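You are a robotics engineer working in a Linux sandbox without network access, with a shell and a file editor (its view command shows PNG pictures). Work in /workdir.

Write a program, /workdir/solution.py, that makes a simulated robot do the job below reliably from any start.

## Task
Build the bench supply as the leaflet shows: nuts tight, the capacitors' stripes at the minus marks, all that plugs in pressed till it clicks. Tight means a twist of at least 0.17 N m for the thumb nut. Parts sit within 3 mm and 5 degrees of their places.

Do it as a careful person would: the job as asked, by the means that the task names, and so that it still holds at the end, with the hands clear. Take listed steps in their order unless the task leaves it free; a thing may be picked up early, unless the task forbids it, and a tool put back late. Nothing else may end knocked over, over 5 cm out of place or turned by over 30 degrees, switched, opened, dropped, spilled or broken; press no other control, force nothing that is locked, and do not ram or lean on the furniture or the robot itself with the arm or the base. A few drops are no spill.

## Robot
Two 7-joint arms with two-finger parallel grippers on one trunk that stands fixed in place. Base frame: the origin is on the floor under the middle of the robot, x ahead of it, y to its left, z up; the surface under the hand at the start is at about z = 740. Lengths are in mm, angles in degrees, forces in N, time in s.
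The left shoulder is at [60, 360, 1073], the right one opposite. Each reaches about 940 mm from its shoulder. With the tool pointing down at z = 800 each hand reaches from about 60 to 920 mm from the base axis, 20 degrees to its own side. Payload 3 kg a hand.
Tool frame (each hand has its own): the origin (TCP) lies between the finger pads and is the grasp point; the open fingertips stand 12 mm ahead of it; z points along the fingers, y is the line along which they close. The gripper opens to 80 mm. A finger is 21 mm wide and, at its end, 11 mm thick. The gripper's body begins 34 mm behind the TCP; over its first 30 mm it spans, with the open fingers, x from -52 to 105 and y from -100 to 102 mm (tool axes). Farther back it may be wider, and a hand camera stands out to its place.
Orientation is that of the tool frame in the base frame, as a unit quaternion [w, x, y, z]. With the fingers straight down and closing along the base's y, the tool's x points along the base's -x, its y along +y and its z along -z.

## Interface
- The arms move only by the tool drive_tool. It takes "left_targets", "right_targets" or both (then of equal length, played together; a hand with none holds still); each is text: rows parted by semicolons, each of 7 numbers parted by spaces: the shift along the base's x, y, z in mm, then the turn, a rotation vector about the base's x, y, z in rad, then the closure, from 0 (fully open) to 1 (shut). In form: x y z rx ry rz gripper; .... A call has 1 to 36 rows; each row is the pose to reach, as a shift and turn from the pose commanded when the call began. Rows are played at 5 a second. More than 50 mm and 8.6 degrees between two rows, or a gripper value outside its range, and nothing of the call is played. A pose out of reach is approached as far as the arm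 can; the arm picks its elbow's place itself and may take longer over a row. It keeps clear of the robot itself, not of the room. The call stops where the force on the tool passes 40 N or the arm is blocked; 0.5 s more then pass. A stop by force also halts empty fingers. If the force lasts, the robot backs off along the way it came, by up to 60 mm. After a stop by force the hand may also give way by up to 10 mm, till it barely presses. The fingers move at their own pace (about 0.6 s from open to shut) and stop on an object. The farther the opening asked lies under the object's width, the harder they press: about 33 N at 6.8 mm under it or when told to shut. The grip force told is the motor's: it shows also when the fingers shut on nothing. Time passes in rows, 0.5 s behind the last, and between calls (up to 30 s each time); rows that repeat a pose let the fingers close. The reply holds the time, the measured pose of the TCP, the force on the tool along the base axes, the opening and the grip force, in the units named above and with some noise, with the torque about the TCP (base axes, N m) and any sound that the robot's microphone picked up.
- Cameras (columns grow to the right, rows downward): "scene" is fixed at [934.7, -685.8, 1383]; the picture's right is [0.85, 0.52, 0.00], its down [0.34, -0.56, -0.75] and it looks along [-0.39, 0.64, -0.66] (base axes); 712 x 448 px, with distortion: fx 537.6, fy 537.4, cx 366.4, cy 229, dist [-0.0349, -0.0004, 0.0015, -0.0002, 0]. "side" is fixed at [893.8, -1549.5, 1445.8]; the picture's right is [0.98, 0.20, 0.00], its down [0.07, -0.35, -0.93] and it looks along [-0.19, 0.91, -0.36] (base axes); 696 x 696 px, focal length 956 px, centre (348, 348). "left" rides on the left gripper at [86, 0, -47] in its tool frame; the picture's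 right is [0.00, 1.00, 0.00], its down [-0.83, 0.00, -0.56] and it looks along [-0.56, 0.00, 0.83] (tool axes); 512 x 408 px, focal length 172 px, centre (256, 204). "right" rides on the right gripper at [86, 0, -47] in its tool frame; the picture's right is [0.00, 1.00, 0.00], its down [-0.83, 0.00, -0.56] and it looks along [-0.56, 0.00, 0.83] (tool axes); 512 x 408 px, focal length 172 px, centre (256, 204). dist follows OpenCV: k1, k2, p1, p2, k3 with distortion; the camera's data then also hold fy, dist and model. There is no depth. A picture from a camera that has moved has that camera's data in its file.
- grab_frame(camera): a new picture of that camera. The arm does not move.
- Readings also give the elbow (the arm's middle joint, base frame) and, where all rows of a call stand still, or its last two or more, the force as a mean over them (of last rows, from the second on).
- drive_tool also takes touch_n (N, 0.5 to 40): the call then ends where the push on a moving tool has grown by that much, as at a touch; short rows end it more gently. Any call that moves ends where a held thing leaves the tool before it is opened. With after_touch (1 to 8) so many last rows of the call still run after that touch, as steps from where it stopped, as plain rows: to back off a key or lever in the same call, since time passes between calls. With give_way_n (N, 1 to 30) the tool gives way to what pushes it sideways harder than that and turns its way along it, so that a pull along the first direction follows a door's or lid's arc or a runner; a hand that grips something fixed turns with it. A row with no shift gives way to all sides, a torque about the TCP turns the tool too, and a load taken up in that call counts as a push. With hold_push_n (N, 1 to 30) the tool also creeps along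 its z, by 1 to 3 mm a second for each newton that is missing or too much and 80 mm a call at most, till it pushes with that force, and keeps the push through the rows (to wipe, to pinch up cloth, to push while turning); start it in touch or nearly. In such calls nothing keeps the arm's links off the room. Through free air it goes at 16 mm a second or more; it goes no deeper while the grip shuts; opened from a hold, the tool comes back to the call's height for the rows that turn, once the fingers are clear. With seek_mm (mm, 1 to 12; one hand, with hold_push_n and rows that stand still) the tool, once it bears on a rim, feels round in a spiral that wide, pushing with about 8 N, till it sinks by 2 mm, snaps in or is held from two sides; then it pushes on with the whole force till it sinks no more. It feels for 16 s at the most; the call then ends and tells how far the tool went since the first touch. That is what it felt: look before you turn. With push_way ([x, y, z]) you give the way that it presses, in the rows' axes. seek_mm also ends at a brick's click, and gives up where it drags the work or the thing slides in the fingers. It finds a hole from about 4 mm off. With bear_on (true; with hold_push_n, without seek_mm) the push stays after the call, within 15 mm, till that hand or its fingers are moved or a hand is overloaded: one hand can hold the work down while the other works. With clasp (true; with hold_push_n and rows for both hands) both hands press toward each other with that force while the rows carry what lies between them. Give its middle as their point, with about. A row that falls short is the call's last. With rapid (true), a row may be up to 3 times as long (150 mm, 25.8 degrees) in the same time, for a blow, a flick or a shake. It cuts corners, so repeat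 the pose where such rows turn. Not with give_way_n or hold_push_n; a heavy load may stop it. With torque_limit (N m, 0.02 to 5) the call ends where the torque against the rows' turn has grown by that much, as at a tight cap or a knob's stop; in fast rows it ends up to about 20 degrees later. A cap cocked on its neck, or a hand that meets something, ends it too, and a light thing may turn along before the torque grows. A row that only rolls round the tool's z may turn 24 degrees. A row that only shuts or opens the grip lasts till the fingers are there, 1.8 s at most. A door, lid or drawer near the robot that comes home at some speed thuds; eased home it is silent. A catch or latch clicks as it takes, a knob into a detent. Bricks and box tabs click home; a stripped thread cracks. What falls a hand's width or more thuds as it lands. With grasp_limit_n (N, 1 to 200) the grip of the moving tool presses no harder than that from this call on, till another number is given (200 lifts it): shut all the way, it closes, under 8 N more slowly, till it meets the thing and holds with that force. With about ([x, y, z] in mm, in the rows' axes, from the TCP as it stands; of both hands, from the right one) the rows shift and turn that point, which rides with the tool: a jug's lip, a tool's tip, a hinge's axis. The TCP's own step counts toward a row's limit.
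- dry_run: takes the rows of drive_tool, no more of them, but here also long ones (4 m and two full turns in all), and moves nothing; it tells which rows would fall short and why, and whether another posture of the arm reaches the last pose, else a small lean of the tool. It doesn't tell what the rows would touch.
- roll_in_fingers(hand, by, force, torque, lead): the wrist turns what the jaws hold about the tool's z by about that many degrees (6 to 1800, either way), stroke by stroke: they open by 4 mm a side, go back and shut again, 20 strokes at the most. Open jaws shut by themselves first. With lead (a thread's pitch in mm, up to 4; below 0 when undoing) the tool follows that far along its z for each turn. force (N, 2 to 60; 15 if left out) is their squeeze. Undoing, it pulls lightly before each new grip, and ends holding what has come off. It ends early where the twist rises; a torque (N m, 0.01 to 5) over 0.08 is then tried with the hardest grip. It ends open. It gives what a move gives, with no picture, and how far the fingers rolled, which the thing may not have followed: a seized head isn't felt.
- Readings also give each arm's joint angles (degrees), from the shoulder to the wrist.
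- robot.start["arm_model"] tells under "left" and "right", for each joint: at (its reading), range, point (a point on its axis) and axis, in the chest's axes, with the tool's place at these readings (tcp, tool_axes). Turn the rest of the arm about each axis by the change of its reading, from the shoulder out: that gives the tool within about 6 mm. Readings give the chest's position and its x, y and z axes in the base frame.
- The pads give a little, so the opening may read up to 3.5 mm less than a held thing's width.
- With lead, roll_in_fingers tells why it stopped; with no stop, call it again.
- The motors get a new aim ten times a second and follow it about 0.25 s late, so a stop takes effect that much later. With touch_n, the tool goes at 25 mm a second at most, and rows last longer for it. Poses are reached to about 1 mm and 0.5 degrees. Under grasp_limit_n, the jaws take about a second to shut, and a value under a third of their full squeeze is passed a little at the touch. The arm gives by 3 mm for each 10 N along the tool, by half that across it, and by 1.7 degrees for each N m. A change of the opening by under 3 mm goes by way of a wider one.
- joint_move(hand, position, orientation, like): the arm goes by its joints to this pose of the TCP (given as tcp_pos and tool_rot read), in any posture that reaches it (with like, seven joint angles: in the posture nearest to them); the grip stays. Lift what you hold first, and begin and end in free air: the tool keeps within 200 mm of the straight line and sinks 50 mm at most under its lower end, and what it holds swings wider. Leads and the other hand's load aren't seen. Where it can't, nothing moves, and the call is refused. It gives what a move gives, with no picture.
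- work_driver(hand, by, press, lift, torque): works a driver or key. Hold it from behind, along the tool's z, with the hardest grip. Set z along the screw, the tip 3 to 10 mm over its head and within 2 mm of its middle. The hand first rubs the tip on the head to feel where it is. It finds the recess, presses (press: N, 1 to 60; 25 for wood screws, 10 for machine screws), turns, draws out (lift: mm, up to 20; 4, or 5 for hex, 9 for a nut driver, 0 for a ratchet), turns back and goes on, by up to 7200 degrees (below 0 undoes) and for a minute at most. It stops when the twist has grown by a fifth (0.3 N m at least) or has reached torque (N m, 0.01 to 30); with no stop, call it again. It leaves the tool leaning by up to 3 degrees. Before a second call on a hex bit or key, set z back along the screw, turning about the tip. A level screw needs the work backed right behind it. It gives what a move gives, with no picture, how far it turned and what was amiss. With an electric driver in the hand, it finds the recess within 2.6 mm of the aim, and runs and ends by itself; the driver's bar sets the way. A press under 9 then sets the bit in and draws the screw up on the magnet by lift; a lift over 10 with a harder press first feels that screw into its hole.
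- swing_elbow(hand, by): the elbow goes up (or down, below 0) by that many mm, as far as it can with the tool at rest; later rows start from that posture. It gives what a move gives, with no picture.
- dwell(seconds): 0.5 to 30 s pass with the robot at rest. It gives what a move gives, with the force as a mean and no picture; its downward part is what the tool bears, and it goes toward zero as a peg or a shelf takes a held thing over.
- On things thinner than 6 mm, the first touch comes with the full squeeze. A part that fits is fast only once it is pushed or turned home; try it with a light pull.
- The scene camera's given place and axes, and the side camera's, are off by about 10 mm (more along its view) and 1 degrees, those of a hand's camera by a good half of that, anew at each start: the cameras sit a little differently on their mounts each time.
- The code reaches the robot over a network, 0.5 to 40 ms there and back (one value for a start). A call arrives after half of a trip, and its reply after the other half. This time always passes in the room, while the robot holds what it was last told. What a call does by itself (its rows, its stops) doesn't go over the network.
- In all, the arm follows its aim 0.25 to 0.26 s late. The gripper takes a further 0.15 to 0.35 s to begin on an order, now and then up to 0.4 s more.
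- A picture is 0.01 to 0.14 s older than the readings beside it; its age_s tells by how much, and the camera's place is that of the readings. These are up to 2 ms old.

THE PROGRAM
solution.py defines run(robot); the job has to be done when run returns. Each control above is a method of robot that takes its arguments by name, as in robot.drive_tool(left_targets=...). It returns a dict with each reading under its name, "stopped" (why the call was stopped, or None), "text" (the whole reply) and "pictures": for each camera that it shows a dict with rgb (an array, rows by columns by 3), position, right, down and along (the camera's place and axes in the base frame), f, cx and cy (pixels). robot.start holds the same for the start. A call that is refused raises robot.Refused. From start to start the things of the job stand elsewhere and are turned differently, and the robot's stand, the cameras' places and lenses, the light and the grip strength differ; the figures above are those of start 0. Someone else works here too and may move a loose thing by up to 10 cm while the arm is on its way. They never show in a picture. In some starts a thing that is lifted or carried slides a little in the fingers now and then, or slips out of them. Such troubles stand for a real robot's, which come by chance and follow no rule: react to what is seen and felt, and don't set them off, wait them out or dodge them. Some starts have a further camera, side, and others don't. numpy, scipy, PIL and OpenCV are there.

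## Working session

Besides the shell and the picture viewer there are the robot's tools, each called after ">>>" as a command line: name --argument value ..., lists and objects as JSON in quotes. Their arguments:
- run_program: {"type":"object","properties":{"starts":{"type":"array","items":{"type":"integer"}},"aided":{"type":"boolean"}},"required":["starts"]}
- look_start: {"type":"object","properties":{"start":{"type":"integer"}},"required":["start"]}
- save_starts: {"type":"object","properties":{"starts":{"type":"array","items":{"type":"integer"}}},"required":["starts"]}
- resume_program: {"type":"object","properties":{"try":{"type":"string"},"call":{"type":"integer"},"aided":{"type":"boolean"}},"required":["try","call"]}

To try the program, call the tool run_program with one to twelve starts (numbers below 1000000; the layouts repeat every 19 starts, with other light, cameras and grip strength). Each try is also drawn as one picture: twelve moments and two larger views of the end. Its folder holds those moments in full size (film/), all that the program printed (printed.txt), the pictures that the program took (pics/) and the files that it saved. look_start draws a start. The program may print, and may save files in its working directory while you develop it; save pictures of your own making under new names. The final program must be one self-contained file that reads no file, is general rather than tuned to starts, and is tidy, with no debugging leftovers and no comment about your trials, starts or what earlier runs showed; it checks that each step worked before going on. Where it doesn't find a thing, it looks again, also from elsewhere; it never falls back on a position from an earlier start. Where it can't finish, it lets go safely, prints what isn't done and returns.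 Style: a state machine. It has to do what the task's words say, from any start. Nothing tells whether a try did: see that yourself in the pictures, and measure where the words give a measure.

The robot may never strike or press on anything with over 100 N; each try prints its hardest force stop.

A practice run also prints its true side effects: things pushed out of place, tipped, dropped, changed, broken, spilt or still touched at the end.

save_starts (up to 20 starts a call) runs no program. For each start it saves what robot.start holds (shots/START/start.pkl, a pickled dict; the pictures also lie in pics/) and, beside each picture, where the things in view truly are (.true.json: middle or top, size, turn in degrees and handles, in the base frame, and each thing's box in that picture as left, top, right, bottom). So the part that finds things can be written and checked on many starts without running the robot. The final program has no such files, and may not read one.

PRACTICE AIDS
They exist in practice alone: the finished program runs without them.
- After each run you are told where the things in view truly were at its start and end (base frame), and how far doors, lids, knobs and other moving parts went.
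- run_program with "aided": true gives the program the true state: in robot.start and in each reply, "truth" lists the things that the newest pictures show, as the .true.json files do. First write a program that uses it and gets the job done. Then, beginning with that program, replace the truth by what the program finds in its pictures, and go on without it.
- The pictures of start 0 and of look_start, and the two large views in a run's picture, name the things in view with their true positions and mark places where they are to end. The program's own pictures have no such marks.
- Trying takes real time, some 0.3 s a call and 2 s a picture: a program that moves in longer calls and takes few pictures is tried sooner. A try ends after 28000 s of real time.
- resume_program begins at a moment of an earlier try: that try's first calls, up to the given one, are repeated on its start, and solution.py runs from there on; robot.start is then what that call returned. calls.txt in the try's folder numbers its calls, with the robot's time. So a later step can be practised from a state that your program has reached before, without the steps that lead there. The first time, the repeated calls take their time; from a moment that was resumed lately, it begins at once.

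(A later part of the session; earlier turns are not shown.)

```bash
cd /workdir; cat src/a_geom.py src/b_shapes.py src/c_parts.py src/d_view.py
```

```text
"""Builds the bench supply: a state machine that finds, picks, sets and checks each part."""
import itertools
import math
import re
from dataclasses import dataclass, field
from enum import Enum
from functools import cache, cached_property

import cv2
import numpy as np
from scipy.optimize import least_squares
from scipy.spatial.transform import Rotation

TABLE = 740.0
UP = np.array([0.0, 0.0, 1.0])


# ---------------------------------------------------------------- poses (4 x 4, mm, degrees)

def shift(x=0.0, y=0.0, z=0.0):
    pose = np.eye(4)
    pose[:3, 3] = x, y, z
    return pose


def spin(vector):
    pose = np.eye(4)
    pose[:3, :3] = Rotation.from_rotvec(vector).as_matrix()
    return pose


def turn(axis, degrees):
    return spin(np.radians(degrees) * np.eye(3)["xyz".index(axis)])


def placed(x, y, z, yaw=0.0):
    return shift(x, y, z) @ turn("z", yaw)


def moved(values):
    """A shift along and a turn about the three axes."""
    return shift(*values[:3]) @ spin(np.radians(values[3:]))


def raised(pose, height):
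    return shift(z=height) @ pose


def inverse(pose):
    back = np.eye(4)
    back[:3, :3] = pose[:3, :3].T
    back[:3, 3] = -pose[:3, 3] @ pose[:3, :3]
    return back


def carry(pose, points):
    return np.asarray(points, float) @ pose[:3, :3].T + pose[:3, 3]


def twist(start, goal):
    """The turn from start to goal, as a rotation vector in the base frame."""
    return Rotation.from_matrix(goal[:3, :3] @ start[:3, :3].T).as_rotvec()


def angle(start, goal):
    return math.degrees(np.linalg.norm(twist(start, goal)))


def distance(start, goal):
    return float(np.linalg.norm(goal[:3, 3] - start[:3, 3]))


def off_line(point, start, end):
    """How far the point is from the line that runs from start to end."""
    way = end - start
    return float(np.linalg.norm(start + way * np.clip((point - start) @ way / (way @ way + 1e-9), 0, 1) - point))


def between(start, goal, share):
    pose = spin(twist(start, goal) * share) @ start
    pose[:3, 3] = start[:3, 3] + (goal[:3, 3] - start[:3, 3]) * share
    return pose


def yaw_of(pose):
    return math.degrees(math.atan2(pose[1, 0] - pose[0, 1], pose[0, 0] + pose[1, 1]))


def tilt_of(pose):
    return math.degrees(math.acos(np.clip(pose[2, 2], -1, 1)))


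def wrap(degrees, period=360.0):
    return (degrees + period / 2) % period - period / 2


def pointing_down(yaw, lean=0.0):
    """Fingers down and leaning ahead by lean; the camera is behind them, looking toward yaw."""
    return turn("z", yaw) @ turn("y", 180 - lean)


def heading_of(tool):
    """The yaw and lean that pointing_down would take for this pose of a tool."""
    yaw = math.degrees(math.atan2(-tool[0, 1], tool[1, 1]))
    ahead = (turn("z", -yaw) @ tool)[:3, 2]
    return yaw, math.degrees(math.atan2(ahead[0], -ahead[2]))


# ---------------------------------------------------------------- shapes

def segment(start, end, spacing=3.0):
    start, end = np.array(start, float), np.array(end, float)
    length = np.linalg.norm(end - start)
    count = int(np.clip(length / spacing, 3, 16))
    along = (np.arange(count)[:, None] + 1) / (count + 1)
    return np.hstack([start + (end - start) * along, np.tile((end - start) / length, (count, 1))])


def circle(radius, z, at=(0, 0)):
    a = np.linspace(0, 2 * np.pi, int(np.clip(radius * 3, 12, 40)), endpoint=False)
    cos, sin = np.cos(a), np.sin(a)
    return np.c_[at[0] + radius * cos, at[1] + radius * sin, 0 * a + z, -sin, cos, 0 * a]


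def corners(size, at):
    return [(at[0] + i * size[0] / 2, at[1] + j * size[1] / 2)
            for i, j in ((-1, -1), (1, -1), (1, 1), (-1, 1))]


def rectangle(size, z, at=(0, 0)):
    c = corners(size, at)
    return np.vstack([segment((*c[i - 1], z), (*c[i], z)) for i in range(4)])


class Box:
    """An upright box. Edges are rows of a point and its tangent."""

    def __init__(self, size, low, high, at=(0, 0), drawn=True):
        self.size, self.low, self.high, self.at, self.drawn = size, low, high, at, drawn
        self.middle = np.array([*at, (low + high) / 2])
        self.half = np.array([*size, high - low]) / 2
        self.lines = np.vstack([rectangle(size, low, at), rectangle(size, high, at)]
                               + [segment((*c, low), (*c, high)) for c in corners(size, at)
                                  if high - low > 5])

    def edges(self, eye):
        return self.lines

    def hides(self, points, rays, margin):
        near = (self.middle - self.half - margin - points) / rays
        far = (self.middle + self.half + margin - points) / rays
        return np.maximum(np.minimum(near, far).max(1), 0) < np.minimum(np.maximum(near, far).min(1), 1)

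    def gap(self, points):
        out = np.abs(points - self.middle) - self.half
        return np.linalg.norm(np.maximum(out, 0), axis=1) + np.minimum(out.max(1), 0)

    def skin(self, spacing):
        axes = [np.linspace(-h, h, math.ceil(2 * h / spacing) + 1) for h in self.half]
        grid = np.stack(np.meshgrid(*axes), -1).reshape(-1, 3)
        return self.middle + grid[(np.abs(grid) > self.half - 1e-6).any(1)]


class Cylinder:
    """An upright cylinder."""

    def __init__(self, radius, low, high, at=(0, 0), drawn=True):
        self.radius, self.low, self.high, self.at, self.drawn = radius, low, high, at, drawn
        self.lines = np.vstack([circle(radius, low, at), circle(radius, high, at)])

    def edges(self, eye):
        way = eye[:2] - self.at
        if self.high - self.low < 5 or np.hypot(*way) <= self.radius:
            return self.lines
        bearing, spread = math.atan2(way[1], way[0]), math.acos(self.radius / np.hypot(*way))
        sides = [self.at + self.radius * np.array([math.cos(a), math.sin(a)])
                 for a in (bearing - spread, bearing + spread)]
        return np.vstack([self.lines] + [segment((*s, self.low), (*s, self.high), 2) for s in sides])

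    def hides(self, points, rays, margin):
        flat = points[:, :2] - self.at
        a, b = (rays[:, :2] ** 2).sum(1), (flat * rays[:, :2]).sum(1)
        square = b * b - a * ((flat ** 2).sum(1) - (self.radius + margin) ** 2)
        root = np.sqrt(np.maximum(square, 0))
        low = (self.low - margin - points[:, 2]) / rays[:, 2]
        high = (self.high + margin - points[:, 2]) / rays[:, 2]
        enter = np.maximum(np.maximum((-b - root) / a, np.minimum(low, high)), 0)
        return (square > 0) & (enter < np.minimum(np.minimum((root - b) / a, np.maximum(low, high)), 1))

    def gap(self, points):
        out = np.c_[np.linalg.norm(points[:, :2] - self.at, axis=1) - self.radius,
                    np.maximum(self.low - points[:, 2], points[:, 2] - self.high)]
        return np.linalg.norm(np.maximum(out, 0), axis=1) + np.minimum(out.max(1), 0)

    def skin(self, spacing):
        heights = np.linspace(self.low, self.high, math.ceil((self.high - self.low) / spacing) + 1)
        return np.vstack([circle(self.radius, z, self.at)[:, :3] for z in heights])


def hidden(solids, points, eye, margin):
    rays = eye - points
    rays[np.abs(rays) < 1e-6] = 1e-6
    out = np.zeros(len(points), bool)
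    for solid in solids:
        out |= solid.hides(points, rays, margin)
    return out


# ---------------------------------------------------------------- the parts

@dataclass(eq=False)
class Kind:
    """A part's shape about the middle of the face it sits on; x runs along the chassis.

    face holds points of its top that have its colour: log red/green, log blue/green and log
    brightness, all against the bench. It looks the same again when turned by period (0: round).
    """
    name: str
    solids: list
    face: np.ndarray
    colour: tuple
    marks: list = field(default_factory=list)
    period: float = 0.0

    def edges(self, eye):
        return np.vstack([s.edges(eye) for s in self.solids if s.drawn] + self.marks)

    @cached_property
    def skin(self):
        return np.vstack([solid.skin(4.0) for solid in self.solids])

    @cached_property
    def outline(self):
        """The level edges that show from straight above."""
        edges = np.vstack([s.lines[s.lines[:, 2] == s.high] for s in self.solids if s.drawn] + self.marks)
        return edges[~hidden(self.solids, edges[:, :3], 1e4 * UP, -0.25)]

    @cached_property
    def stands(self):
        """Whether it can stand on the bench, having no pins."""
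        return self.skin[:, 2].min() > -1

    @cached_property
    def radius(self):
        return float(np.linalg.norm(self.skin[:, :2], axis=1).max())


@dataclass(eq=False)
class Thing:
    """A part in the room. Once it is built in, base is the thing that it sits on."""
    kind: Kind
    pose: np.ndarray
    base: "Thing" = None

    def skin(self):
        return carry(self.pose, self.kind.skin)

    def gap(self, points):
        local = carry(inverse(self.pose), points)
        return np.min([solid.gap(local) for solid in self.kind.solids], axis=0)


def pins(spread):
    return [Cylinder(1.5, -7, 0, (0, y), drawn=False) for y in (-spread, spread)]


TALL_STUD, SHORT_STUDS = (-95, 44), ((-117, -43), (43, -43))
FUSE_HOLDER, SINK_SEAT, FAN_SLOT = (-42, 45), (-3, 45), (43, 45)
PANEL_SLOTS = ((101, -66), (101, 66))
SOCKETS = (-45, -15, 14, 44)
WINDOW, SHAFTS = (0, 36), ((0, -9.7), (0, -46.7))
WHITE, WOOD = (0.03, -0.07, 0.25), (0.28, -0.42, 0.0)

CHASSIS = Kind("chassis", [
    Box((270, 154.4), 6.5, 9), *[Box((270, 2.8), 6.5, 18, (0, y)) for y in (-78.6, 78.6)],
    Cylinder(3, 9, 69, TALL_STUD), *[Cylinder(2.5, 9, 42, at) for at in SHORT_STUDS],
    Cylinder(8.8, 9, 43, FUSE_HOLDER), Box((24.1, 48.1), 9, 17, SINK_SEAT),
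    Box((22.2, 52), 9, 22, FAN_SLOT), *[Box((52, 12), 9, 17, at) for at in PANEL_SLOTS]],
    rectangle((150, 40), 9, (-10, -20)), (-0.26, 0.2, -0.3), [circle(30, 9.4, TALL_STUD)], 360)
BOARD = Kind("board", [Box((186, 56), 0, 2), Box((116.2, 22.2), 2, 10), Box((20, 9), 2, 11, (-78, -22))],
             rectangle((130, 50), 2), (-0.62, -0.32, -1.0),
             [circle(3.4, 2, (x, 0)) for x in (-80, 80)]
             + [circle(2.5, 10, (x, y)) for x in SOCKETS for y in (-5, 5)], 360)
PANEL = Kind("panel", [Box((56.4, 140.3), 40, 42.8), *[Box((39.6, 3), 0, 40, (0, y)) for y in (-66, 66)],
                       *[Cylinder(3, 43, 56, at, drawn=False) for at in SHAFTS]],
             rectangle((46, 130), 43), (0.04, -0.15, 0.1), [rectangle((35.8, 30.3), 42.8, WINDOW)], 360)
LOW_RACK = Kind("low rack", [Box((150, 42), 0, 11)], rectangle((130, 34), 11), WOOD, [], 180)
HIGH_RACK = Kind("high rack", [Box((150, 60), 0, 32)], rectangle((80, 46), 32), WOOD, [], 180)
TEST_RIG = Kind("test rig", [Box((99, 92), 12, 46), Box((136, 113), 0, 12, drawn=False)],
                rectangle((88, 80), 46), (0.0, 0.12, -0.8), [], 180)
SPACER = Kind("spacer", [Cylinder(7, 0, 14)], circle(5.2, 14), WHITE, [circle(3.4, 13.7)])
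RING = Kind("transformer", [Cylinder(29.2, 7, 24), Cylinder(24, 0, 30, drawn=False)],
            circle(20, 30), (0.55, -0.45, -0.3))
DISC = Kind("clamp disc", [Cylinder(21.8, 0, 2), Cylinder(8.7, 2, 12)], circle(16, 2), WHITE, [circle(4, 11.7)])
NUT = Kind("thumb nut", [Cylinder(12, 7, 15.6), Cylinder(8, 0, 7, drawn=False)],
           circle(7.5, 15.6), (0.22, -0.78, -0.2), [circle(3.5, 15.6)])
CAPACITOR = Kind("capacitor", [Cylinder(10.9, 0.5, 34.5), *pins(5)], circle(5, 34.5), (0.02, 0.0, 0.1),
                 [circle(8.8, 34.7)])
RECTIFIER = Kind("rectifier", [Box((19.6, 21.4), 0.3, 13.7), *pins(5)], circle(7, 13.7), (-0.02, 0.09, -0.5), [], 180)
RELAY = Kind("relay", [Box((19.6, 25.6), 0.3, 21.7), *pins(5)], circle(6, 21.7), (-0.69, 0.39, 0.05), [], 180)
FUSE = Kind("fuse carrier", [Cylinder(8.2, 0, 12.8), Cylinder(4, -27, 0, drawn=False)],
            circle(4, 12.8), (0.1, -0.88, 0.1))
SINK = Kind("heat sink", [Box((29.8, 49.8), 0, 44.7, drawn=False), *pins(15),
                          *[Box((29.8, 1.5), 0, 44.7, (0, y)) for y in (-24.15, 24.15)]],
            rectangle((1, 40), 44.7), (0.0, 0.0, 0.0),
            [segment((3 * x, 6.04 * fin + y, 44.7), (14.9 * x, 6.04 * fin + y, 44.7))
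             for x in (-1, 1) for y in (-0.75, 0.75) for fin in range(-3, 4)]
            + [segment((x, 6.04 * fin + 1, 44.7), (x, 6.04 * fin + 5, 44.7))
               for x in (-2.5, 2.5) for fin in range(-4, 4)], 180)
FAN = Kind("fan", [Box((12, 41), 0, 41)], rectangle((4, 30), 41), (0.0, 0.12, -1.0), [], 180)
METER = Kind("meter", [Box((42.7, 37), 16, 28.3), Box((33.5, 28), 0, 16)], circle(11, 28.3), WHITE,
             [rectangle((37.3, 30.2), 28.4)], 180)
RED_KNOB = Kind("red knob", [Cylinder(10.1, 0.5, 16.6)], circle(6, 16.6), (1.2, 0.0, -0.55))
BLUE_KNOB = Kind("blue knob", [Cylinder(10.1, 0.5, 16.6)], circle(6, 16.6), (-0.5, 0.6, -0.45))


# ---------------------------------------------------------------- pictures

class View:
    """One picture of a hand camera, with the hand's pose and opening at that moment."""

    def __init__(self, picture, tool, opening, mount, bench_colour):
        self.rgb = np.ascontiguousarray(picture["rgb"])
        self.colours = self.rgb.astype(np.float32)
        self.focal = picture["f"]
        self.centre = np.array([picture["cx"], picture["cy"]]) - 0.5
        self.told = shift(*picture["position"])
        self.told[:3, :3] = Rotation.from_matrix(
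            np.stack([picture["right"], picture["down"], picture["along"]], 1)).as_matrix()
        self.tool, self.opening, self.hand = tool, opening, HAND_BODY + fingers(opening)
        self.bench_colour = bench_colour
        self.remount(mount)

    def remount(self, mount):
        self.pose = self.told @ mount
        self.eye = self.pose[:3, 3]
        self.open = np.pad(np.ones(np.array(self.rgb.shape[:2]) - 8, np.uint8), 4)
        for solid in self.hand:
            pixels = self.project(carry(self.tool, solid.skin(20.0))).clip(-1e4, 1e4)
            cv2.fillConvexPoly(self.open, cv2.convexHull(pixels.astype(np.int32)), 0)

    def project(self, points):
        local = (points - self.eye) @ self.pose[:3, :3]
        return local[..., :2] / np.maximum(local[..., 2:], 1.0) * self.focal + self.centre

    def shows(self, pixels):
        """Which pixels lie in the picture and off the hand."""
        return cv2.remap(self.open, pixels.astype(np.float32), None, cv2.INTER_NEAREST) > 0

    def worth(self, points):
        """Near and steep views of a place count for more."""
        way = (self.eye - points).astype(np.float32)
        return (200 * way[..., 2] / np.einsum("...i,...i", way, way)) ** 2

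    def clear(self, points, things=()):
        """Which points neither the hand nor one of the things hides."""
        pixels = self.project(points)
        free = ((pixels >= 5) & (pixels < np.array(self.rgb.shape[1::-1]) - 5)).all(-1)
        middle = points.mean(0)
        spread = np.linalg.norm(points - middle, axis=1).max()
        near = [t for t in things if off_line(t.pose[:2, 3], middle[:2], self.eye[:2]) < t.kind.radius + spread]
        for solids, pose in [(self.hand, self.tool)] + [(t.kind.solids, t.pose) for t in near]:
            back = inverse(pose)
            free &= ~hidden(solids, carry(back, points), carry(back, self.eye), 0.8)
        return free

    def sample(self, pixels):
        return cv2.remap(self.colours, pixels.astype(np.float32), None, cv2.INTER_CUBIC)


HAND_BODY = (Box((64, 204), -100, -34), Box((24, 36), -90, -42, (-42, 0)))


@cache
def fingers(opening):
    """The fingers in the tool frame."""
    return tuple(Box((21, outer - inner), low, high, (0, side * (opening + inner + outer) / 2))
                 for inner, outer, low, high in ((0, 11, -8, 12), (2, 17, -16, -2), (4, 22, -24, -10), (4, 27, -34, -20))
                 for side in (-1, 1))


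def calibrate(views):
    """Finds how the camera really sits on its hand, from points seen in several of the views."""
    sift, found = cv2.SIFT_create(contrastThreshold=0.02, enable_precise_upscale=True), []
    mask = np.full(views[0].rgb.shape[:2], 255, np.uint8)
    mask[250:, :200] = mask[250:, 320:] = mask[350:] = 0
    for view in views:
        keys, looks = sift.detectAndCompute(cv2.cvtColor(view.rgb, cv2.COLOR_RGB2GRAY), mask)
        rays = np.c_[(np.array([k.pt for k in keys]) - view.centre) / view.focal, np.ones(len(keys))]
        found.append((rays, np.sqrt(looks / looks.sum(1, keepdims=True))))
    pairs = [(i, j, found[i][0][a.queryIdx], found[j][0][a.trainIdx])
             for i, j in itertools.combinations(range(len(views)), 2)
             for a, b in cv2.BFMatcher().knnMatch(found[i][1], found[j][1], k=2)
             if a.distance < 0.72 * b.distance]
    first, second, rays_a, rays_b = map(np.array, zip(*pairs))

    def misses(x):
        poses = np.array([view.told for view in views]) @ moved(x)
        one, two = poses[first], poses[second]
        a = np.einsum("nij,nj->ni", one[:, :3, :3], rays_a)
        b = np.einsum("nij,nj->ni", two[:, :3, :3], rays_b)
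        base, normal = two[:, :3, 3] - one[:, :3, 3], np.cross(a, b)
        lines = np.c_[np.einsum("nij,ni->nj", one[:, :3, :2], np.cross(b, base)),
                      np.einsum("nij,ni->nj", two[:, :3, :2], np.cross(base, a))]
        depths = [(np.cross(base, ray) * normal).sum(1) / ((normal ** 2).sum(1) + 1e-12) for ray in (b, a)]
        error = (base * normal).sum(1) / (np.linalg.norm(lines, axis=1) + 1e-9) * views[0].focal
        return error, (np.minimum(*depths) > 40) & (depths[0] < 1500), one[:, :3, 3] + a * depths[0][:, None]

    x, scale = np.zeros(6), np.array([6, 6, 6, 1.1, 1.1, 1.1])
    for limit in (8, 3, 1.5, 0.8, 0.6):
        error, ahead, points = misses(x)
        good = ahead & (np.abs(error) < limit)
        x = least_squares(lambda x: np.r_[misses(x)[0][good], 0.2 * x / scale], x,
                          loss="soft_l1", f_scale=limit / 4, x_scale=scale).x
    return moved(x), points[good]


def edge_pixels(view, kind, pose, others):
    """The model's edge points that this view shows: points, pixels and normals in the picture."""
    eye = carry(inverse(pose), view.eye)
    edges = kind.edges(eye)
    edges = edges[~hidden(kind.solids, edges[:, :3], eye, -0.25)]
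    points = carry(pose, edges[:, :3])
    pixels = view.project(points)
    tangents = view.project(carry(pose, edges[:, :3] + 0.1 * edges[:, 3:])) - pixels
    lengths = np.linalg.norm(tangents, axis=1)
    keep = view.clear(points, others) & (lengths > 0.015)
    normals = tangents[keep][:, ::-1] * (1, -1) / lengths[keep, None]
    return edges[keep, :3], pixels[keep], normals


def nearest_edges(view, pixels, normals, reach):
    """How far along each normal the picture has an edge, and how strong it is."""
    steps = np.arange(-reach - 1.5, reach + 1.6, 0.5)
    lines = pixels[:, None] + steps[None, :, None] * normals[:, None]
    across = (normals[:, ::-1] * (-1, 1))[:, None]
    profile = sum(view.sample(lines + k * across) for k in (-1, 0, 1)) / 3
    slope = np.linalg.norm(profile[:, 3:] - profile[:, :-3], axis=2)
    offsets = (steps[3:] + steps[:-3]) / 2
    peaks = (slope[:, 1:-1] >= slope[:, 2:]) & (slope[:, 1:-1] >= slope[:, :-2])
    best = (np.sqrt(slope[:, 1:-1]) * peaks * np.exp(-0.5 * (offsets[1:-1] / reach) ** 2)).argmax(1) + 1
    rows = np.arange(len(pixels))
    before, top, after = (slope[rows, best + k] for k in (-1, 0, 1))
    fine = np.clip(0.25 * (before - after) / np.minimum(before - 2 * top + after, -1e-6), -0.5, 0.5)
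    return offsets[best] + fine, top * peaks[rows, best - 1]


def match_edges(kind, pose_at, freedom, views, others, reaches):
    """Finds the values x at which the model, at pose_at(x, view), lies on the edges in the views.

    freedom tells how far each value may stray. Returns x and the share of edges borne out.
    """
    x, prior = np.zeros(len(freedom)), np.diag(0.5 / np.square(freedom))
    for reach in reaches:
        slopes, errors, strengths = [], [], []
        for view in views:
            points, pixels, normals = edge_pixels(view, kind, pose_at(x, view), others)
            if len(points) < 5:
                continue
            error, strength = nearest_edges(view, pixels, normals, reach)
            nudged = [view.project(carry(pose_at(x + 0.01 * unit, view), points)) for unit in np.eye(len(x))]
            slopes.append(((np.array(nudged) - pixels) * normals).sum(2).T / 0.01)
            errors.append(error)
            strengths.append(strength)
        if not errors:
            return x, 0.0
        slope, error = np.vstack(slopes), np.concatenate(errors)
        trust, step = np.clip((np.concatenate(strengths) - 8) / 25, 0, 1), 0 * x
        for _ in range(6):
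            weight = trust / (1 + ((error - slope @ step) / (0.3 * reach)) ** 2) ** 2
            step = np.linalg.solve(slope.T @ (slope * weight[:, None]) + prior,
                                   slope.T @ (weight * error) - prior @ x)
        x = x + step
    return x, float(np.mean((np.abs(error - slope @ step) < 0.8) & (trust > 0.1)))


def fit(kind, pose, views, others=(), freedom=None, axes=None, reaches=(4, 3, 2, 1.5, 1.5)):
    """The pose near this one that the views bear out best, and the share of its edges that they do.

    freedom tells how far it may shift along and turn about the axes; without it, it stays standing.
    """
    freedom = np.array(freedom or (20, 20, 0, 0, 0, 20 if kind.period else 0), float)
    axes = shift(*pose[:3, 3]) if axes is None else axes
    local, free = inverse(axes) @ pose, np.eye(6)[freedom > 0]

    def pose_at(x, _):
        return axes @ moved(x @ free) @ local

    x, share = match_edges(kind, pose_at, freedom[freedom > 0], views, others, reaches)
    return pose_at(x, None), share


def refine_mount(views, thing):
    """The last correction to a camera's mount, from a known thing that stands on the bench."""
    def pose_at(x, view):
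        return view.pose @ inverse(view.pose @ moved(x[:6])) @ thing.pose @ placed(x[6], x[7], 0, x[8])

    freedom = (1, 1, 2, 0.2, 0.2, 0.2, 20, 20, 20)
    return moved(match_edges(thing.kind, pose_at, freedom, views, (), (4, 3, 2, 1.5, 1.5, 1.5))[0][:6])
```

```bash
cd /workdir; cat src/e_find.py src/f_arm.py src/g_bench.py
```

```text
# ---------------------------------------------------------------- finding things

class Area:
    """A level patch of the bench as all the views together show it from above."""

    def __init__(self, views, frame, half, step=1.0):
        self.views, self.frame, self.step = views, frame, step
        self.grid = np.stack(np.meshgrid(*[np.arange(-h, h, step) for h in half]), -1)
        self.fields = {}

    def points(self, height):
        return carry(self.frame, np.dstack([self.grid, np.full(self.grid.shape[:2], height)]))

    def edge_field(self, height):
        """At each place, the direction (as twice its angle) and sureness of an edge at that height."""
        if height not in self.fields:
            points = self.points(height).astype(np.float32)
            total, weights = 0.0, 1e-9
            for view in self.views:
                pixels = view.project(points)
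                weight = view.worth(points) * cv2.erode(view.shows(pixels).astype(np.float32), None)
                picture = view.sample(pixels)
                gx, gy = (cv2.Sobel(picture, cv2.CV_32F, *order) for order in ((1, 0), (0, 1)))
                xx, yy, xy = (np.einsum("ijk,ijk->ij", a, b) for a, b in ((gx, gx), (gy, gy), (gx, gy)))
                total = total + np.array([xx - yy, 2 * xy]) * (weight / (xx + yy + 70 ** 2))
                weights = weights + weight
            self.fields[height] = (total / weights).astype(np.float32)
        return self.fields[height]

    def scores(self, kind, rest, yaw):
        """How well the part's outline lies on the edges, for each place of its middle."""
        outline, size = kind.outline, math.ceil(kind.radius / self.step) + 1
        cells = np.rint(carry(turn("z", yaw), outline[:, :3])[:, :2] / self.step).astype(int) + size
        doubled = 2 * (np.arctan2(outline[:, 4], outline[:, 3]) + math.radians(yaw))
        total, heights = 0.0, 3 * np.rint((rest + outline[:, 2]) / 3)
        for height in np.unique(heights):
            level = heights == height
            if level.mean() < 0.1:
                continue
            for edges, wave in zip(self.edge_field(height), (np.cos, np.sin)):
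                stencil = np.zeros((2 * size + 1,) * 2, np.float32)
                np.add.at(stencil, (cells[level, 1], cells[level, 0]), -wave(doubled[level]))
                total = total + cv2.filter2D(edges, -1, stencil, borderType=cv2.BORDER_CONSTANT)
        return total / len(outline)

    def candidates(self, kind, rest, count):
        """The poses where the part's outline fits best."""
        turns = math.ceil(math.radians(kind.period) * kind.radius / (3 * self.step)) or 1
        yaws = np.arange(turns) * kind.period / turns
        scores = np.array([self.scores(kind, rest, yaw) for yaw in yaws])
        best, which = scores.max(0), scores.argmax(0)
        peaks = np.argwhere(best >= cv2.dilate(best, np.ones((9, 9))))
        peaks = peaks[np.argsort(-best[tuple(peaks.T)])][:count]
        return [self.frame @ placed(*self.grid[i, j], rest, yaws[which[i, j]]) for i, j in peaks]


def colour_of(points, views, others=()):
    """The colour of these points in each view that shows them, and the worth of those views."""
    colours, weights = [], []
    for view in views:
        shown = points[view.clear(points, others)]
        if len(shown) > len(points) / 3:
            red, green, blue = np.log(np.median(view.sample(view.project(shown)[None])[0], axis=0).clip(0) + 4)
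            colours.append(np.array([red - green, blue - green, (red + green + blue) / 3]) - view.bench_colour)
            weights.append(float(view.worth(shown).mean()))
    return np.reshape(colours, (-1, 3)), np.array(weights)


def likeness(kind, pose, views, others):
    """From 0 to 1: whether the part's top has its colour at this pose."""
    colours, weights = colour_of(carry(pose, kind.face[:, :3]), views, others)
    spread = np.r_[0.13 + 0.3 * np.abs(kind.colour[:2]), 0.55]
    alike = np.exp(-0.5 * (((colours - kind.colour) / spread) ** 2).sum(1))
    return float(alike @ weights / (weights.sum() + 1e-12))


def judge(kind, pose, views, others):
    """Fits the part near this pose; returns the pose and, from 0 to 1, how sure it is to be there."""
    face = carry(pose, kind.face[:, :3])
    views = sorted(views, key=lambda view: -view.worth(face).mean() * view.clear(face, others).mean())[:6]
    if likeness(kind, pose, views, others) < 0.03:
        return pose, 0.0
    pose, share = fit(kind, pose, views, others, reaches=(3, 2, 1.5))
    return pose, share * likeness(kind, pose, views, others) ** 0.3


def search(kind, rest, area, others):
    """All the places in the area where such a part may stand at that height, the surest first."""
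    found = []
    for pose in area.candidates(kind, rest, 30 if kind.radius < 50 else 8):
        body = carry(pose, kind.skin[kind.skin[:, 2] > 1])
        if all(thing.gap(body).min() > -4.5 for thing in others):
            turns = (0, 180) if kind.period == 360 else (0,)
            found += [judge(kind, pose @ turn("z", yaw), area.views, others) for yaw in turns]
    return sorted(found, key=lambda entry: -entry[1])


def find_leaflet(points, front):
    """The steep plane that most of the points lie on: its normal toward front and a point on it."""
    points = points[(points[:, 2] > TABLE + 20) & (points[:, 2] < TABLE + 300)]
    best, chance = points[:0], np.random.default_rng(0)
    for _ in range(400 if len(points) > 30 else 0):
        a, b, c = points[chance.choice(len(points), 3, replace=False)]
        normal = np.cross(b - a, c - a)
        normal /= np.linalg.norm(normal) + 1e-9
        near = points[np.abs((points - a) @ normal) < 2]
        if 0.1 < abs(normal[2]) < 0.8 and len(near) > len(best):
            best = near
    if len(best) < 30:
        return None
    middle = best.mean(0)
    normal = np.linalg.svd(best - middle, full_matrices=False)[2][2]
    return normal * np.sign((front - middle) @ normal), middle


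def stripe_contrast(pose, views, others):
    """How much paler a capacitor at this pose is on its -y side than next to it."""
    bearings = np.radians(np.array([-50, -40, -8, 0, 8, 40, 50]) - 90)
    ways = np.c_[np.cos(bearings), np.sin(bearings), 0 * bearings] @ pose[:3, :3].T
    side = pose[:3, 3] + 10.9 * ways + np.arange(10, 30, 4)[:, None, None] * UP
    total, weights = 0.0, 0.05
    for view in views:
        sight = (view.eye - side[2, 3]) / np.linalg.norm(view.eye - side[2, 3])
        flanks = [i for i in (0, 1, 5, 6) if ways[i] @ sight > 0.3]
        if flanks and ways[3] @ sight > 0.35 and view.clear(side.reshape(-1, 3), others).all():
            colours = np.log(view.sample(view.project(side)).clip(0) + 4)
            pale = np.median(colours[..., 2] - 0.6 * colours[..., 0], axis=0)
            total += (ways[3] @ sight) * (pale[2:5].min() - pale[flanks].mean())
            weights += ways[3] @ sight
    return total / weights


def dial_yaw(thing, views, others):
    """The yaw of the meter, counted so that its letter, which is below the middle, stands upright."""
    below, above = (colour_of(carry(thing.pose, circle(1.2, 28.3, (0, y))[:, :3]), views, others) for y in (-4, 4))
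    brightness = [colours[:, 2] @ weights / (weights.sum() + 1e-12) for colours, weights in (below, above)]
    return yaw_of(thing.pose) + 180 * (brightness[0] > brightness[1])


# ---------------------------------------------------------------- an arm

CAMERA = np.array([86.0, 0.0, -47.0])
MOST_ROWS = 36
DOWN = [0, 0, -1]


class Trouble(Exception):
    """Something did not go as it should."""


def tip_depth(lean):
    """How far the lowest corner of the fingertips is under the TCP."""
    return 12 * math.cos(math.radians(lean)) + 10.5 * abs(math.sin(math.radians(lean)))


def closure_for(opening):
    return float(np.clip(1 - opening / 80, 0, 1))


def steps_for(way, stride, turning=8.0):
    return max(np.linalg.norm(way[:3]) / stride, np.linalg.norm(way[3:]) / turning)


def eased(steps):
    """The shares of a way of so many full steps at which the rows lie, slow at both ends."""
    count = math.ceil(steps) + 2 if steps > 2 else math.ceil(1.5 * steps + 0.01)
    speeds = np.minimum(np.minimum(np.arange(count), np.arange(count)[::-1]) + 1, 3)
    return np.cumsum(speeds) / speeds.sum()


class Arm:
    """One arm with its hand and camera. Every move is worked out from the measured pose."""

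    def __init__(self, robot, side, sounds):
        self.robot, self.side, self.sounds = robot, side, sounds
        self.outward = 1 if side == "left" else -1
        self.shoulder = np.array([60.0, 360.0 * self.outward, 1073.0])
        self.home = shift(350, 400 * self.outward, 1050) @ pointing_down(0)
        self.mount, self.bench_colour = np.eye(4), np.zeros(3)
        self.read(robot.start)
        self.closure = 0.0

    def read(self, reply):
        w, x, y, z = reply[self.side + "_tool_rot"]
        self.pose = shift(*reply[self.side + "_tcp_pos"])
        self.pose[:3, :3] = Rotation.from_quat([x, y, z, w]).as_matrix()
        self.opening = reply[self.side + "_opening"]
        self.force = np.array(reply[self.side + "_wrist_force"])
        self.text, self.stopped = reply.get("text", ""), reply.get("stopped")
        self.listen(reply)

    def listen(self, reply):
        self.sounds += re.findall(r"\b(snap|pop)\b", " ".join(re.findall("heard:.*", reply.get("text", ""))))
        return reply

    def to_wrist(self, pose):
        """The way from the shoulder to the wrist, with the tool at this pose."""
        return pose[:3, 3] - 207 * pose[:3, 2] - self.shoulder

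    def wrist(self, pose):
        """About where the wrist's cross joint is, which sits off the tool's axis; z is that joint's axis."""
        way = self.to_wrist(pose) @ pose[:3, :3]
        middle = 45 * self.outward
        roll = middle + np.clip(wrap(math.degrees(math.atan2(way[1], -way[0])) - middle), -162, 162)
        return pose @ placed(0, 0, -207, -roll) @ shift(88) @ turn("x", 90)

    def spare_reach(self, pose):
        """How much farther the arm could stretch at this pose of the tool."""
        return 719 - float(np.linalg.norm(self.wrist(pose)[:3, 3] - self.shoulder))

    def easy_yaw(self, pose):
        """The yaw at which the last joint is in the middle of its range, with the tool here."""
        way = self.to_wrist(pose)
        return math.degrees(math.atan2(way[1], way[0])) - 45 * self.outward

    def spare_turn(self, pose):
        return 164 - abs(wrap(heading_of(pose)[0] - self.easy_yaw(pose)))

    def stance(self, pose):
        """A pose as x, y, z, yaw and lean, the yaw counted the way round that the last joint allows."""
        (yaw, lean), easy = heading_of(pose), self.easy_yaw(pose)
        return np.array([*pose[:3, 3], easy + wrap(yaw - easy), lean])

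    def line(self, start, goal, stride=40.0, turning=8.0):
        """The rows from start to goal."""
        first, way = self.stance(start), self.stance(goal) - self.stance(start)
        shares = eased(max(steps_for(way, stride, turning), angle(start, goal) / turning))
        if np.abs(way[3:]).max() < 20:
            return [between(start, goal, share) for share in shares]
        return [shift(*v[:3]) @ pointing_down(*v[3:]) for v in first + shares[:-1, None] * way] + [goal]

    def rows(self, poses, closures=None):
        closures = closures or [self.closure] * len(poses)
        rows = [[*(pose[:3, 3] - self.pose[:3, 3]), *twist(self.pose, pose), closure]
                for pose, closure in zip(poses, closures)]
        return {self.side + "_targets": "; ".join(" ".join(f"{value:.4f}" for value in row) for row in rows)}

    def reaches(self, goals):
        """Whether the arm could go through the goals in straight lines."""
        legs = [self.line(*ends) for ends in zip([self.pose, *goals], goals)]
        poses = [row for leg in legs for row in leg[::-8][::-1]]
        try:
            return "fall short" not in self.listen(self.robot.dry_run(**self.rows(poses)))["text"]
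        except self.robot.Refused:
            return False

    def drive(self, poses, closures=None, **options):
        """Plays the poses as rows; tells whether they ran to their end."""
        for first in range(0, len(poses), MOST_ROWS):
            self.read(self.robot.drive_tool(**self.rows(poses[first:first + MOST_ROWS], closures), **options))
            if self.stopped or "out of reach" in self.text:
                return False
        return True

    def glide(self, *goals, stride=40.0, **options):
        """Goes through the goals in straight lines; tells whether it got to the last."""
        rows = [row for ends in zip([self.pose, *goals], goals) for row in self.line(*ends, stride)]
        return self.drive(rows if options else rows + rows[-1:], **options)

    def press(self, force, depth):
        """Goes straight down till it presses with this force, by depth at most, and lets off again."""
        self.glide(raised(self.pose, -depth), stride=1.5, touch_n=force)

    def seek(self):
        """Feels round for the hole that the part in hand has just missed."""
        self.drive([self.pose] * 2, hold_push_n=10, push_way=DOWN, seek_mm=4)

    def set_opening(self, opening, **options):
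        self.closure = closure_for(opening)
        self.drive([self.pose] * 2, **options)

    def view(self, reply):
        return View(reply["pictures"][self.side], self.pose, self.opening, self.mount, self.bench_colour)

    def look(self):
        return self.view(self.listen(self.robot.grab_frame(camera=self.side)))


# ---------------------------------------------------------------- the bench

# What there is to find: the kind, how many, and how high above the bench they stand.
STOCK = ((BOARD, 1, 12), (PANEL, 1, 0), (RING, 1, 0), (DISC, 1, 0), (SINK, 1, 32), (RELAY, 1, 32),
         (FUSE, 1, 32), (CAPACITOR, 2, 11), (RECTIFIER, 1, 11), (METER, 1, 0), (NUT, 3, 0), (SPACER, 2, 0),
         (FAN, 1, 0), (RED_KNOB, 1, 0), (BLUE_KNOB, 1, 0), (HIGH_RACK, 1, 0), (LOW_RACK, 1, 0), (TEST_RIG, 1, 0))
FURNITURE = (HIGH_RACK, LOW_RACK, TEST_RIG)
SURE, LIKELY = 0.5, 0.38

# The rest of the hand in the tool frame: its middle, the camera and the wrist.
HAND_BULK = (Box((30, 60), -40, -29.5), Box((73, 50), -90, -34, (68.5, 0)), Box((110, 110), -260, -100))
WRIST = Cylinder(62, -60, 132)
HAND_CORNERS = np.vstack([solid.skin(500.0) for solid in HAND_BODY + HAND_BULK])


def find_chassis(views):
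    """The pose of the chassis, from single views that need not be exact; None if they do not show it."""
    for view in views:
        area = Area([view], shift(550, 0, TABLE), (400, 600), 4.0)
        fits = [fit(CHASSIS, pose, [view], freedom=(20, 20, 20, 3, 3, 20)) for pose in area.candidates(CHASSIS, 0, 3)]
        pose, share = max(fits, key=lambda entry: entry[1])
        if share > 0.6:
            return placed(*pose[:2, 3], TABLE, yaw_of(pose))
    return None


class Bench:
    """What is known of the things on the bench."""

    def __init__(self, chassis):
        self.chassis, self.things, self.leaflet, self.cleared = chassis, [chassis], None, []

    def all(self, kind):
        return [thing for thing in self.things if thing.kind is kind]

    def loose(self, kind):
        return [thing for thing in self.all(kind) if thing.base is None]

    def others(self, thing):
        return [other for other in self.things if other is not thing]

    def missing(self):
        return [kind for kind, count, _ in STOCK if kind not in FURNITURE and len(self.all(kind)) < count]

    def move(self, thing, pose):
        """Notes a new pose of the thing, and of all that is built on it."""
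        for rider in self.things:
            if rider.base is thing:
                self.move(rider, pose @ inverse(thing.pose) @ rider.pose)
        thing.pose = pose

    def take_stock(self, views, least):
        """Searches the views for all that is not yet known."""
        areas = [Area(views, self.chassis.pose @ shift(60, 50), (470, 230), step) for step in (1.3, 2.6)]
        known = len(self.things)
        for kind, count, rest in STOCK:
            if len(self.all(kind)) == count:
                continue
            for pose, sureness in search(kind, rest, areas[kind.radius > 50], self.things):
                enough = sureness > (0.25 if kind in FURNITURE else least)
                if enough and len(self.all(kind)) < count and all(distance(pose, t.pose) > 12 for t in self.all(kind)):
                    self.things.append(Thing(kind, pose))
        for thing in self.things[known:]:
            self.orient(thing, views)

    def review(self, views):
        """Forgets the loose things that the views show to be gone, and searches for all that is missing."""
        for thing in [t for t in self.things[1:] if t.base is None and t.kind not in FURNITURE]:
            others = self.others(thing)
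            in_sight = colour_of(carry(thing.pose, thing.kind.face[:, :3]), views, others)[1].sum() > 1
            if in_sight and judge(thing.kind, thing.pose, views, others)[1] < 0.25:
                self.things.remove(thing)
        self.take_stock(views, LIKELY)

    def orient(self, thing, views):
        """Settles the turn that the outline leaves open. Parts pinned in a rack lie along it."""
        kind, place, others = thing.kind, thing.pose[:3, 3], self.others(thing)
        along, yaw = yaw_of(self.chassis.pose), yaw_of(thing.pose)
        racks = [yaw_of(t.pose) for t in others if t.kind in FURNITURE and t.gap(place[None])[0] < 2]
        if kind is CAPACITOR:
            yaws = racks[0] + np.array([0, 180]) if racks else np.arange(0, 360, 5)
            contrast, yaw = max((stripe_contrast(placed(*place, yaw), views, others), yaw) for yaw in yaws)
            if contrast < 0.4:
                self.things.remove(thing)
        elif kind is METER:
            yaw = dial_yaw(thing, views, others)
        elif kind.period == 180:
            yaw = along + wrap((racks[0] if racks and abs(wrap(racks[0] - yaw, 180)) < 6 else yaw) - along, 180)
        thing.pose = placed(*place, yaw)

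    def obstacles(self, without):
        return np.vstack([thing.skin() for thing in self.others(without)])

    def before_leaflet(self, points):
        return ((points - self.leaflet[1]) @ self.leaflet[0]).min() if self.leaflet else math.inf

    def room(self, arm, tool, opening, obstacles, most):
        """How far the hand stays from the obstacles, the bench and the leaflet at this pose.

        What is lower than the fingertips does not count for the fingers.
        """
        corners = carry(tool, HAND_CORNERS)
        tips = carry(tool, [(x, y, 12) for x in (-10.5, 10.5) for y in (-opening / 2 - 11, opening / 2 + 11)])
        gaps = [most, corners[:, 2].min() - TABLE - 4, self.before_leaflet(np.vstack([corners, tips]))]
        wrist = arm.wrist(tool)
        for solids, pose, lowest, span in ((HAND_BODY + HAND_BULK, tool, corners[:, 2].min() - most, 230),
                                           (fingers(opening), tool, tips[:, 2].min() - 1, 90),
                                           ((WRIST,), wrist, wrist[2, 3] - 100 - most, 170)):
            near = (obstacles[:, 2] > lowest) & (np.abs(obstacles[:, :2] - pose[:2, 3]) < span).all(1)
            points = carry(inverse(pose), obstacles[near])
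            gaps += [solid.gap(points).min(initial=most) for solid in solids]
        return float(min(gaps))

    def passes(self, arm, tool, load, obstacles):
        """Whether the hand and its load (points in the tool frame) are well above all that is near."""
        points = carry(tool, load)
        near = (np.abs(obstacles[:, :2] - tool[:2, 3]) < np.abs(points[:, :2] - tool[:2, 3]).max(0) + 35).all(1)
        return (points[:, 2].min() > obstacles[near, 2].max(initial=TABLE + 35) + 14
                and self.before_leaflet(points) > 15 and self.room(arm, tool, 80.0, obstacles, 15.0) > 14)

    def free_spots(self, without):
        """The places that parts were taken from, those with the most room around them first."""
        obstacles = self.obstacles(without)[:, :2]
        return sorted(self.cleared, key=lambda spot: -min(np.linalg.norm(obstacles - spot[:2], axis=1).min(),
                                                          self.before_leaflet(spot) - 60))
```

```bash
cd /workdir; cat src/h_plan.py
```

```text
# ---------------------------------------------------------------- the leaflet's steps, and how to take hold

@dataclass
class Grip:
    """Where the fingers take a part: how low their tips reach, its width there, and the hand's yaws.

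    With a skew the hand comes at that angle to the part, which turns as the fingers shut.
    """
    tip: float
    width: float
    yaws: tuple = None
    at: tuple = (0, 0)
    leans: tuple = (0, -10, 10, -17, 17, -24, 24, -31, -38, -45)
    cost: float = 0.0
    skew: float = 0.0

    def pose(self, yaw, lean):
        return shift(*self.at, self.tip + tip_depth(lean)) @ pointing_down(yaw, lean)


ACROSS, ALONG = (0, 180), (90, -90)
FLAT = (-38, -45, -52, -59)
GRIPS = {
    SPACER: [Grip(3, 14), Grip(7, 14, cost=0.15)],
    RING: [Grip(19.5, 58.4, leans=(0,))],
    DISC: [Grip(5, 17.4)],
    BOARD: [Grip(3.5, 20, ALONG, (-78, -25), (0, 10, -10))],
    NUT: [Grip(9.5, 24)],
    CAPACITOR: [Grip(15, 21.8), Grip(24, 21.8, cost=0.1)],
    RELAY: [Grip(5, 25.6, ACROSS)],
    RECTIFIER: [Grip(3, 21.4, ACROSS)],
    SINK: [Grip(24, 49.8, ACROSS)],
    FUSE: [Grip(2.5, 16.4)],
    FAN: [Grip(24, 12, ALONG), Grip(24, 41, ACROSS), Grip(29, 41, ACROSS, leans=FLAT, cost=0.05),
          *[Grip(27, 12, (yaw,), (0, yaw / 10), FLAT, 0.1, skew) for yaw in ALONG for skew in (0, -12, 12, -24, 24)]],
    PANEL: [Grip(34, 19, ACROSS, (0, 60.6))],
    METER: [Grip(tip, width, yaws, cost=cost) for tip, cost in ((18.5, 0), (22, 0.15))
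            for width, yaws in ((42.7, ALONG), (37, ACROSS))],
    RED_KNOB: [Grip(3, 20.2), Grip(8, 20.2, cost=0.1)],
    BLUE_KNOB: [Grip(3, 20.2), Grip(8, 20.2, cost=0.1)],
}


class Fixing(Enum):
    REST = "stands loose on the bench"
    STACK = "slides into its place"
    SCREW = "is screwed down a stud"
    PLUG = "is pressed in till it clicks"
    CLIP = "is set in its window and pushed home"


@dataclass(eq=False)
class Step:
    """A part's seat on its base, how far above the seat it begins to enter, and what holds it there."""
    number: int
    kind: Kind
    base: Kind
    seat: np.ndarray
    entry: float
    fixing: Fixing
    troubles: int = 0
    rested: bool = False

    @property
    def any_turn(self):
        return self.fixing is Fixing.REST or (self.kind.period == 0 and self.kind is not CAPACITOR)


def leaflet_steps():
    return [
        *[Step(2, SPACER, CHASSIS, shift(*at, 9), 33, Fixing.STACK) for at in SHORT_STUDS],
        Step(2, RING, CHASSIS, shift(*TALL_STUD, 10), 59, Fixing.STACK),
        Step(3, BOARD, CHASSIS, shift(-37, -43, 23), 19, Fixing.STACK),
        Step(3, DISC, CHASSIS, shift(*TALL_STUD, 40), 29, Fixing.STACK),
        *[Step(4, NUT, CHASSIS, shift(*at, 25), 17, Fixing.SCREW) for at in SHORT_STUDS],
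        Step(4, NUT, CHASSIS, shift(*TALL_STUD, 52), 17, Fixing.SCREW),
        *[Step(5, CAPACITOR, BOARD, shift(x, 0, 10), 7, Fixing.PLUG) for x in SOCKETS[1:3]],
        Step(6, RELAY, BOARD, shift(SOCKETS[3], 0, 10), 7, Fixing.PLUG),
        Step(6, RECTIFIER, BOARD, shift(SOCKETS[0], 0, 10), 7, Fixing.PLUG),
        Step(7, FUSE, CHASSIS, shift(*FUSE_HOLDER, 43), 27, Fixing.PLUG),
        Step(7, SINK, CHASSIS, shift(*SINK_SEAT, 17), 7, Fixing.PLUG),
        Step(7, FAN, CHASSIS, shift(*FAN_SLOT, 9), 13, Fixing.STACK),
        Step(8, PANEL, CHASSIS, shift(101, 0, 9), 8, Fixing.PLUG),
        Step(9, METER, PANEL, shift(*WINDOW, 27), 16, Fixing.CLIP),
        Step(10, RED_KNOB, PANEL, shift(*SHAFTS[0], 46), 10, Fixing.PLUG),
        Step(10, BLUE_KNOB, PANEL, shift(*SHAFTS[1], 46), 10, Fixing.PLUG),
    ]


@dataclass
class Hold:
    """A pose of the hand on a part: how comfortable it is, up to 1, and how wide the fingers can open."""
    yaw: float
    stance: np.ndarray
    ease: float
    opening: float


@dataclass
class Plan:
    """One way to carry a part to the seat of a step."""
    score: float
    step: Step
    arm: Arm
    thing: Thing
    grip: Grip
    lean: float
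    pick: Hold
    end: Hold

    @property
    def grasp(self):
        """The tool's pose on the part while it is carried."""
        return self.grip.pose(self.pick.yaw, self.lean)

    @property
    def approach(self):
        """The tool's pose in the room as the fingers shut."""
        return self.thing.pose @ self.grip.pose(self.pick.yaw + self.grip.skew, self.lean)

    @property
    def seat(self):
        """The part's pose on its base, with the turn that it gets there."""
        return self.step.seat @ turn("z", self.end.yaw - self.pick.yaw)


def good_holds(bench, arm, tools, width, obstacles):
    """Those of the tool's poses, given by yaw, that the arm reaches without touching anything."""
    holds = []
    for yaw, tool in tools.items():
        reach, options = min(1.0, arm.spare_reach(tool) / 25, (arm.spare_turn(tool) + 15) / 30), []
        for play in (6, 4, 2.5) if reach > 0 else ():
            room = bench.room(arm, tool, width + 2 * play, obstacles, 10.0)
            if room > 1:
                options.append((min(reach, (room - 1) / 7) - 0.04 * (6 - play), width + 2 * play))
            if not -3 < room < 8:
                break
        if options:
            holds.append(Hold(yaw, arm.stance(tool), *max(options)))
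    return holds


def plans(bench, arms, thing, step, thorough=False):
    """The ways to carry the thing to the step's seat, the best first."""
    found, obstacles = [], bench.obstacles(thing)
    goal = bench.all(step.base)[0].pose @ step.seat
    choices = [(grip.cost + 0.006 * abs(lean), grip, lean) for grip in GRIPS[thing.kind] for lean in grip.leans]
    for (cost, grip, lean), arm in itertools.product(sorted(choices, key=lambda choice: choice[0]), arms):
        if not thorough and any(plan.score > 0.95 - cost for plan in found):
            break
        span = grip.width + 41 * abs(math.sin(math.radians(grip.skew)))
        tools = {yaw: thing.pose @ grip.pose(yaw + grip.skew, lean) for yaw in grip.yaws or range(0, 360, 10)}
        picks = good_holds(bench, arm, tools, span, obstacles)
        yaws = range(0, 360, 15) if step.any_turn and picks else [pick.yaw for pick in picks]
        ends = good_holds(bench, arm, {yaw: goal @ grip.pose(yaw, lean) for yaw in yaws}, grip.width, obstacles)
        now = arm.stance(arm.pose)
        for pick, end in itertools.product(picks, ends):
            if step.any_turn or pick.yaw == end.yaw:
                effort = steps_for(pick.stance - now, 40) + steps_for(end.stance - pick.stance, 40)
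                score = min(pick.ease, end.ease) + 0.1 * (pick.ease + end.ease - 2) - cost - 0.002 * effort
                found.append(Plan(score, step, arm, thing, grip, lean, pick, end))
    return sorted(found, key=lambda plan: -plan.score)


def fingertip_on(bench, arms, thing):
    """An arm and a pose with its shut fingertips on top of the thing, or None."""
    obstacles, (x, y) = bench.obstacles(thing), GRIPS[thing.kind][0].at
    top = Grip(thing.kind.face[0, 2], 0, at=(x, y))
    for lean, arm in itertools.product((0, -17, -31), arms):
        tools = {yaw: thing.pose @ top.pose(yaw, lean) for yaw in range(0, 360, 30)}
        holds = [hold for hold in good_holds(bench, arm, tools, 0, obstacles) if hold.ease > 0.5]
        if holds:
            return arm, min((tools[hold.yaw] for hold in holds), key=lambda tool: angle(tool, arm.pose))
    return None
```

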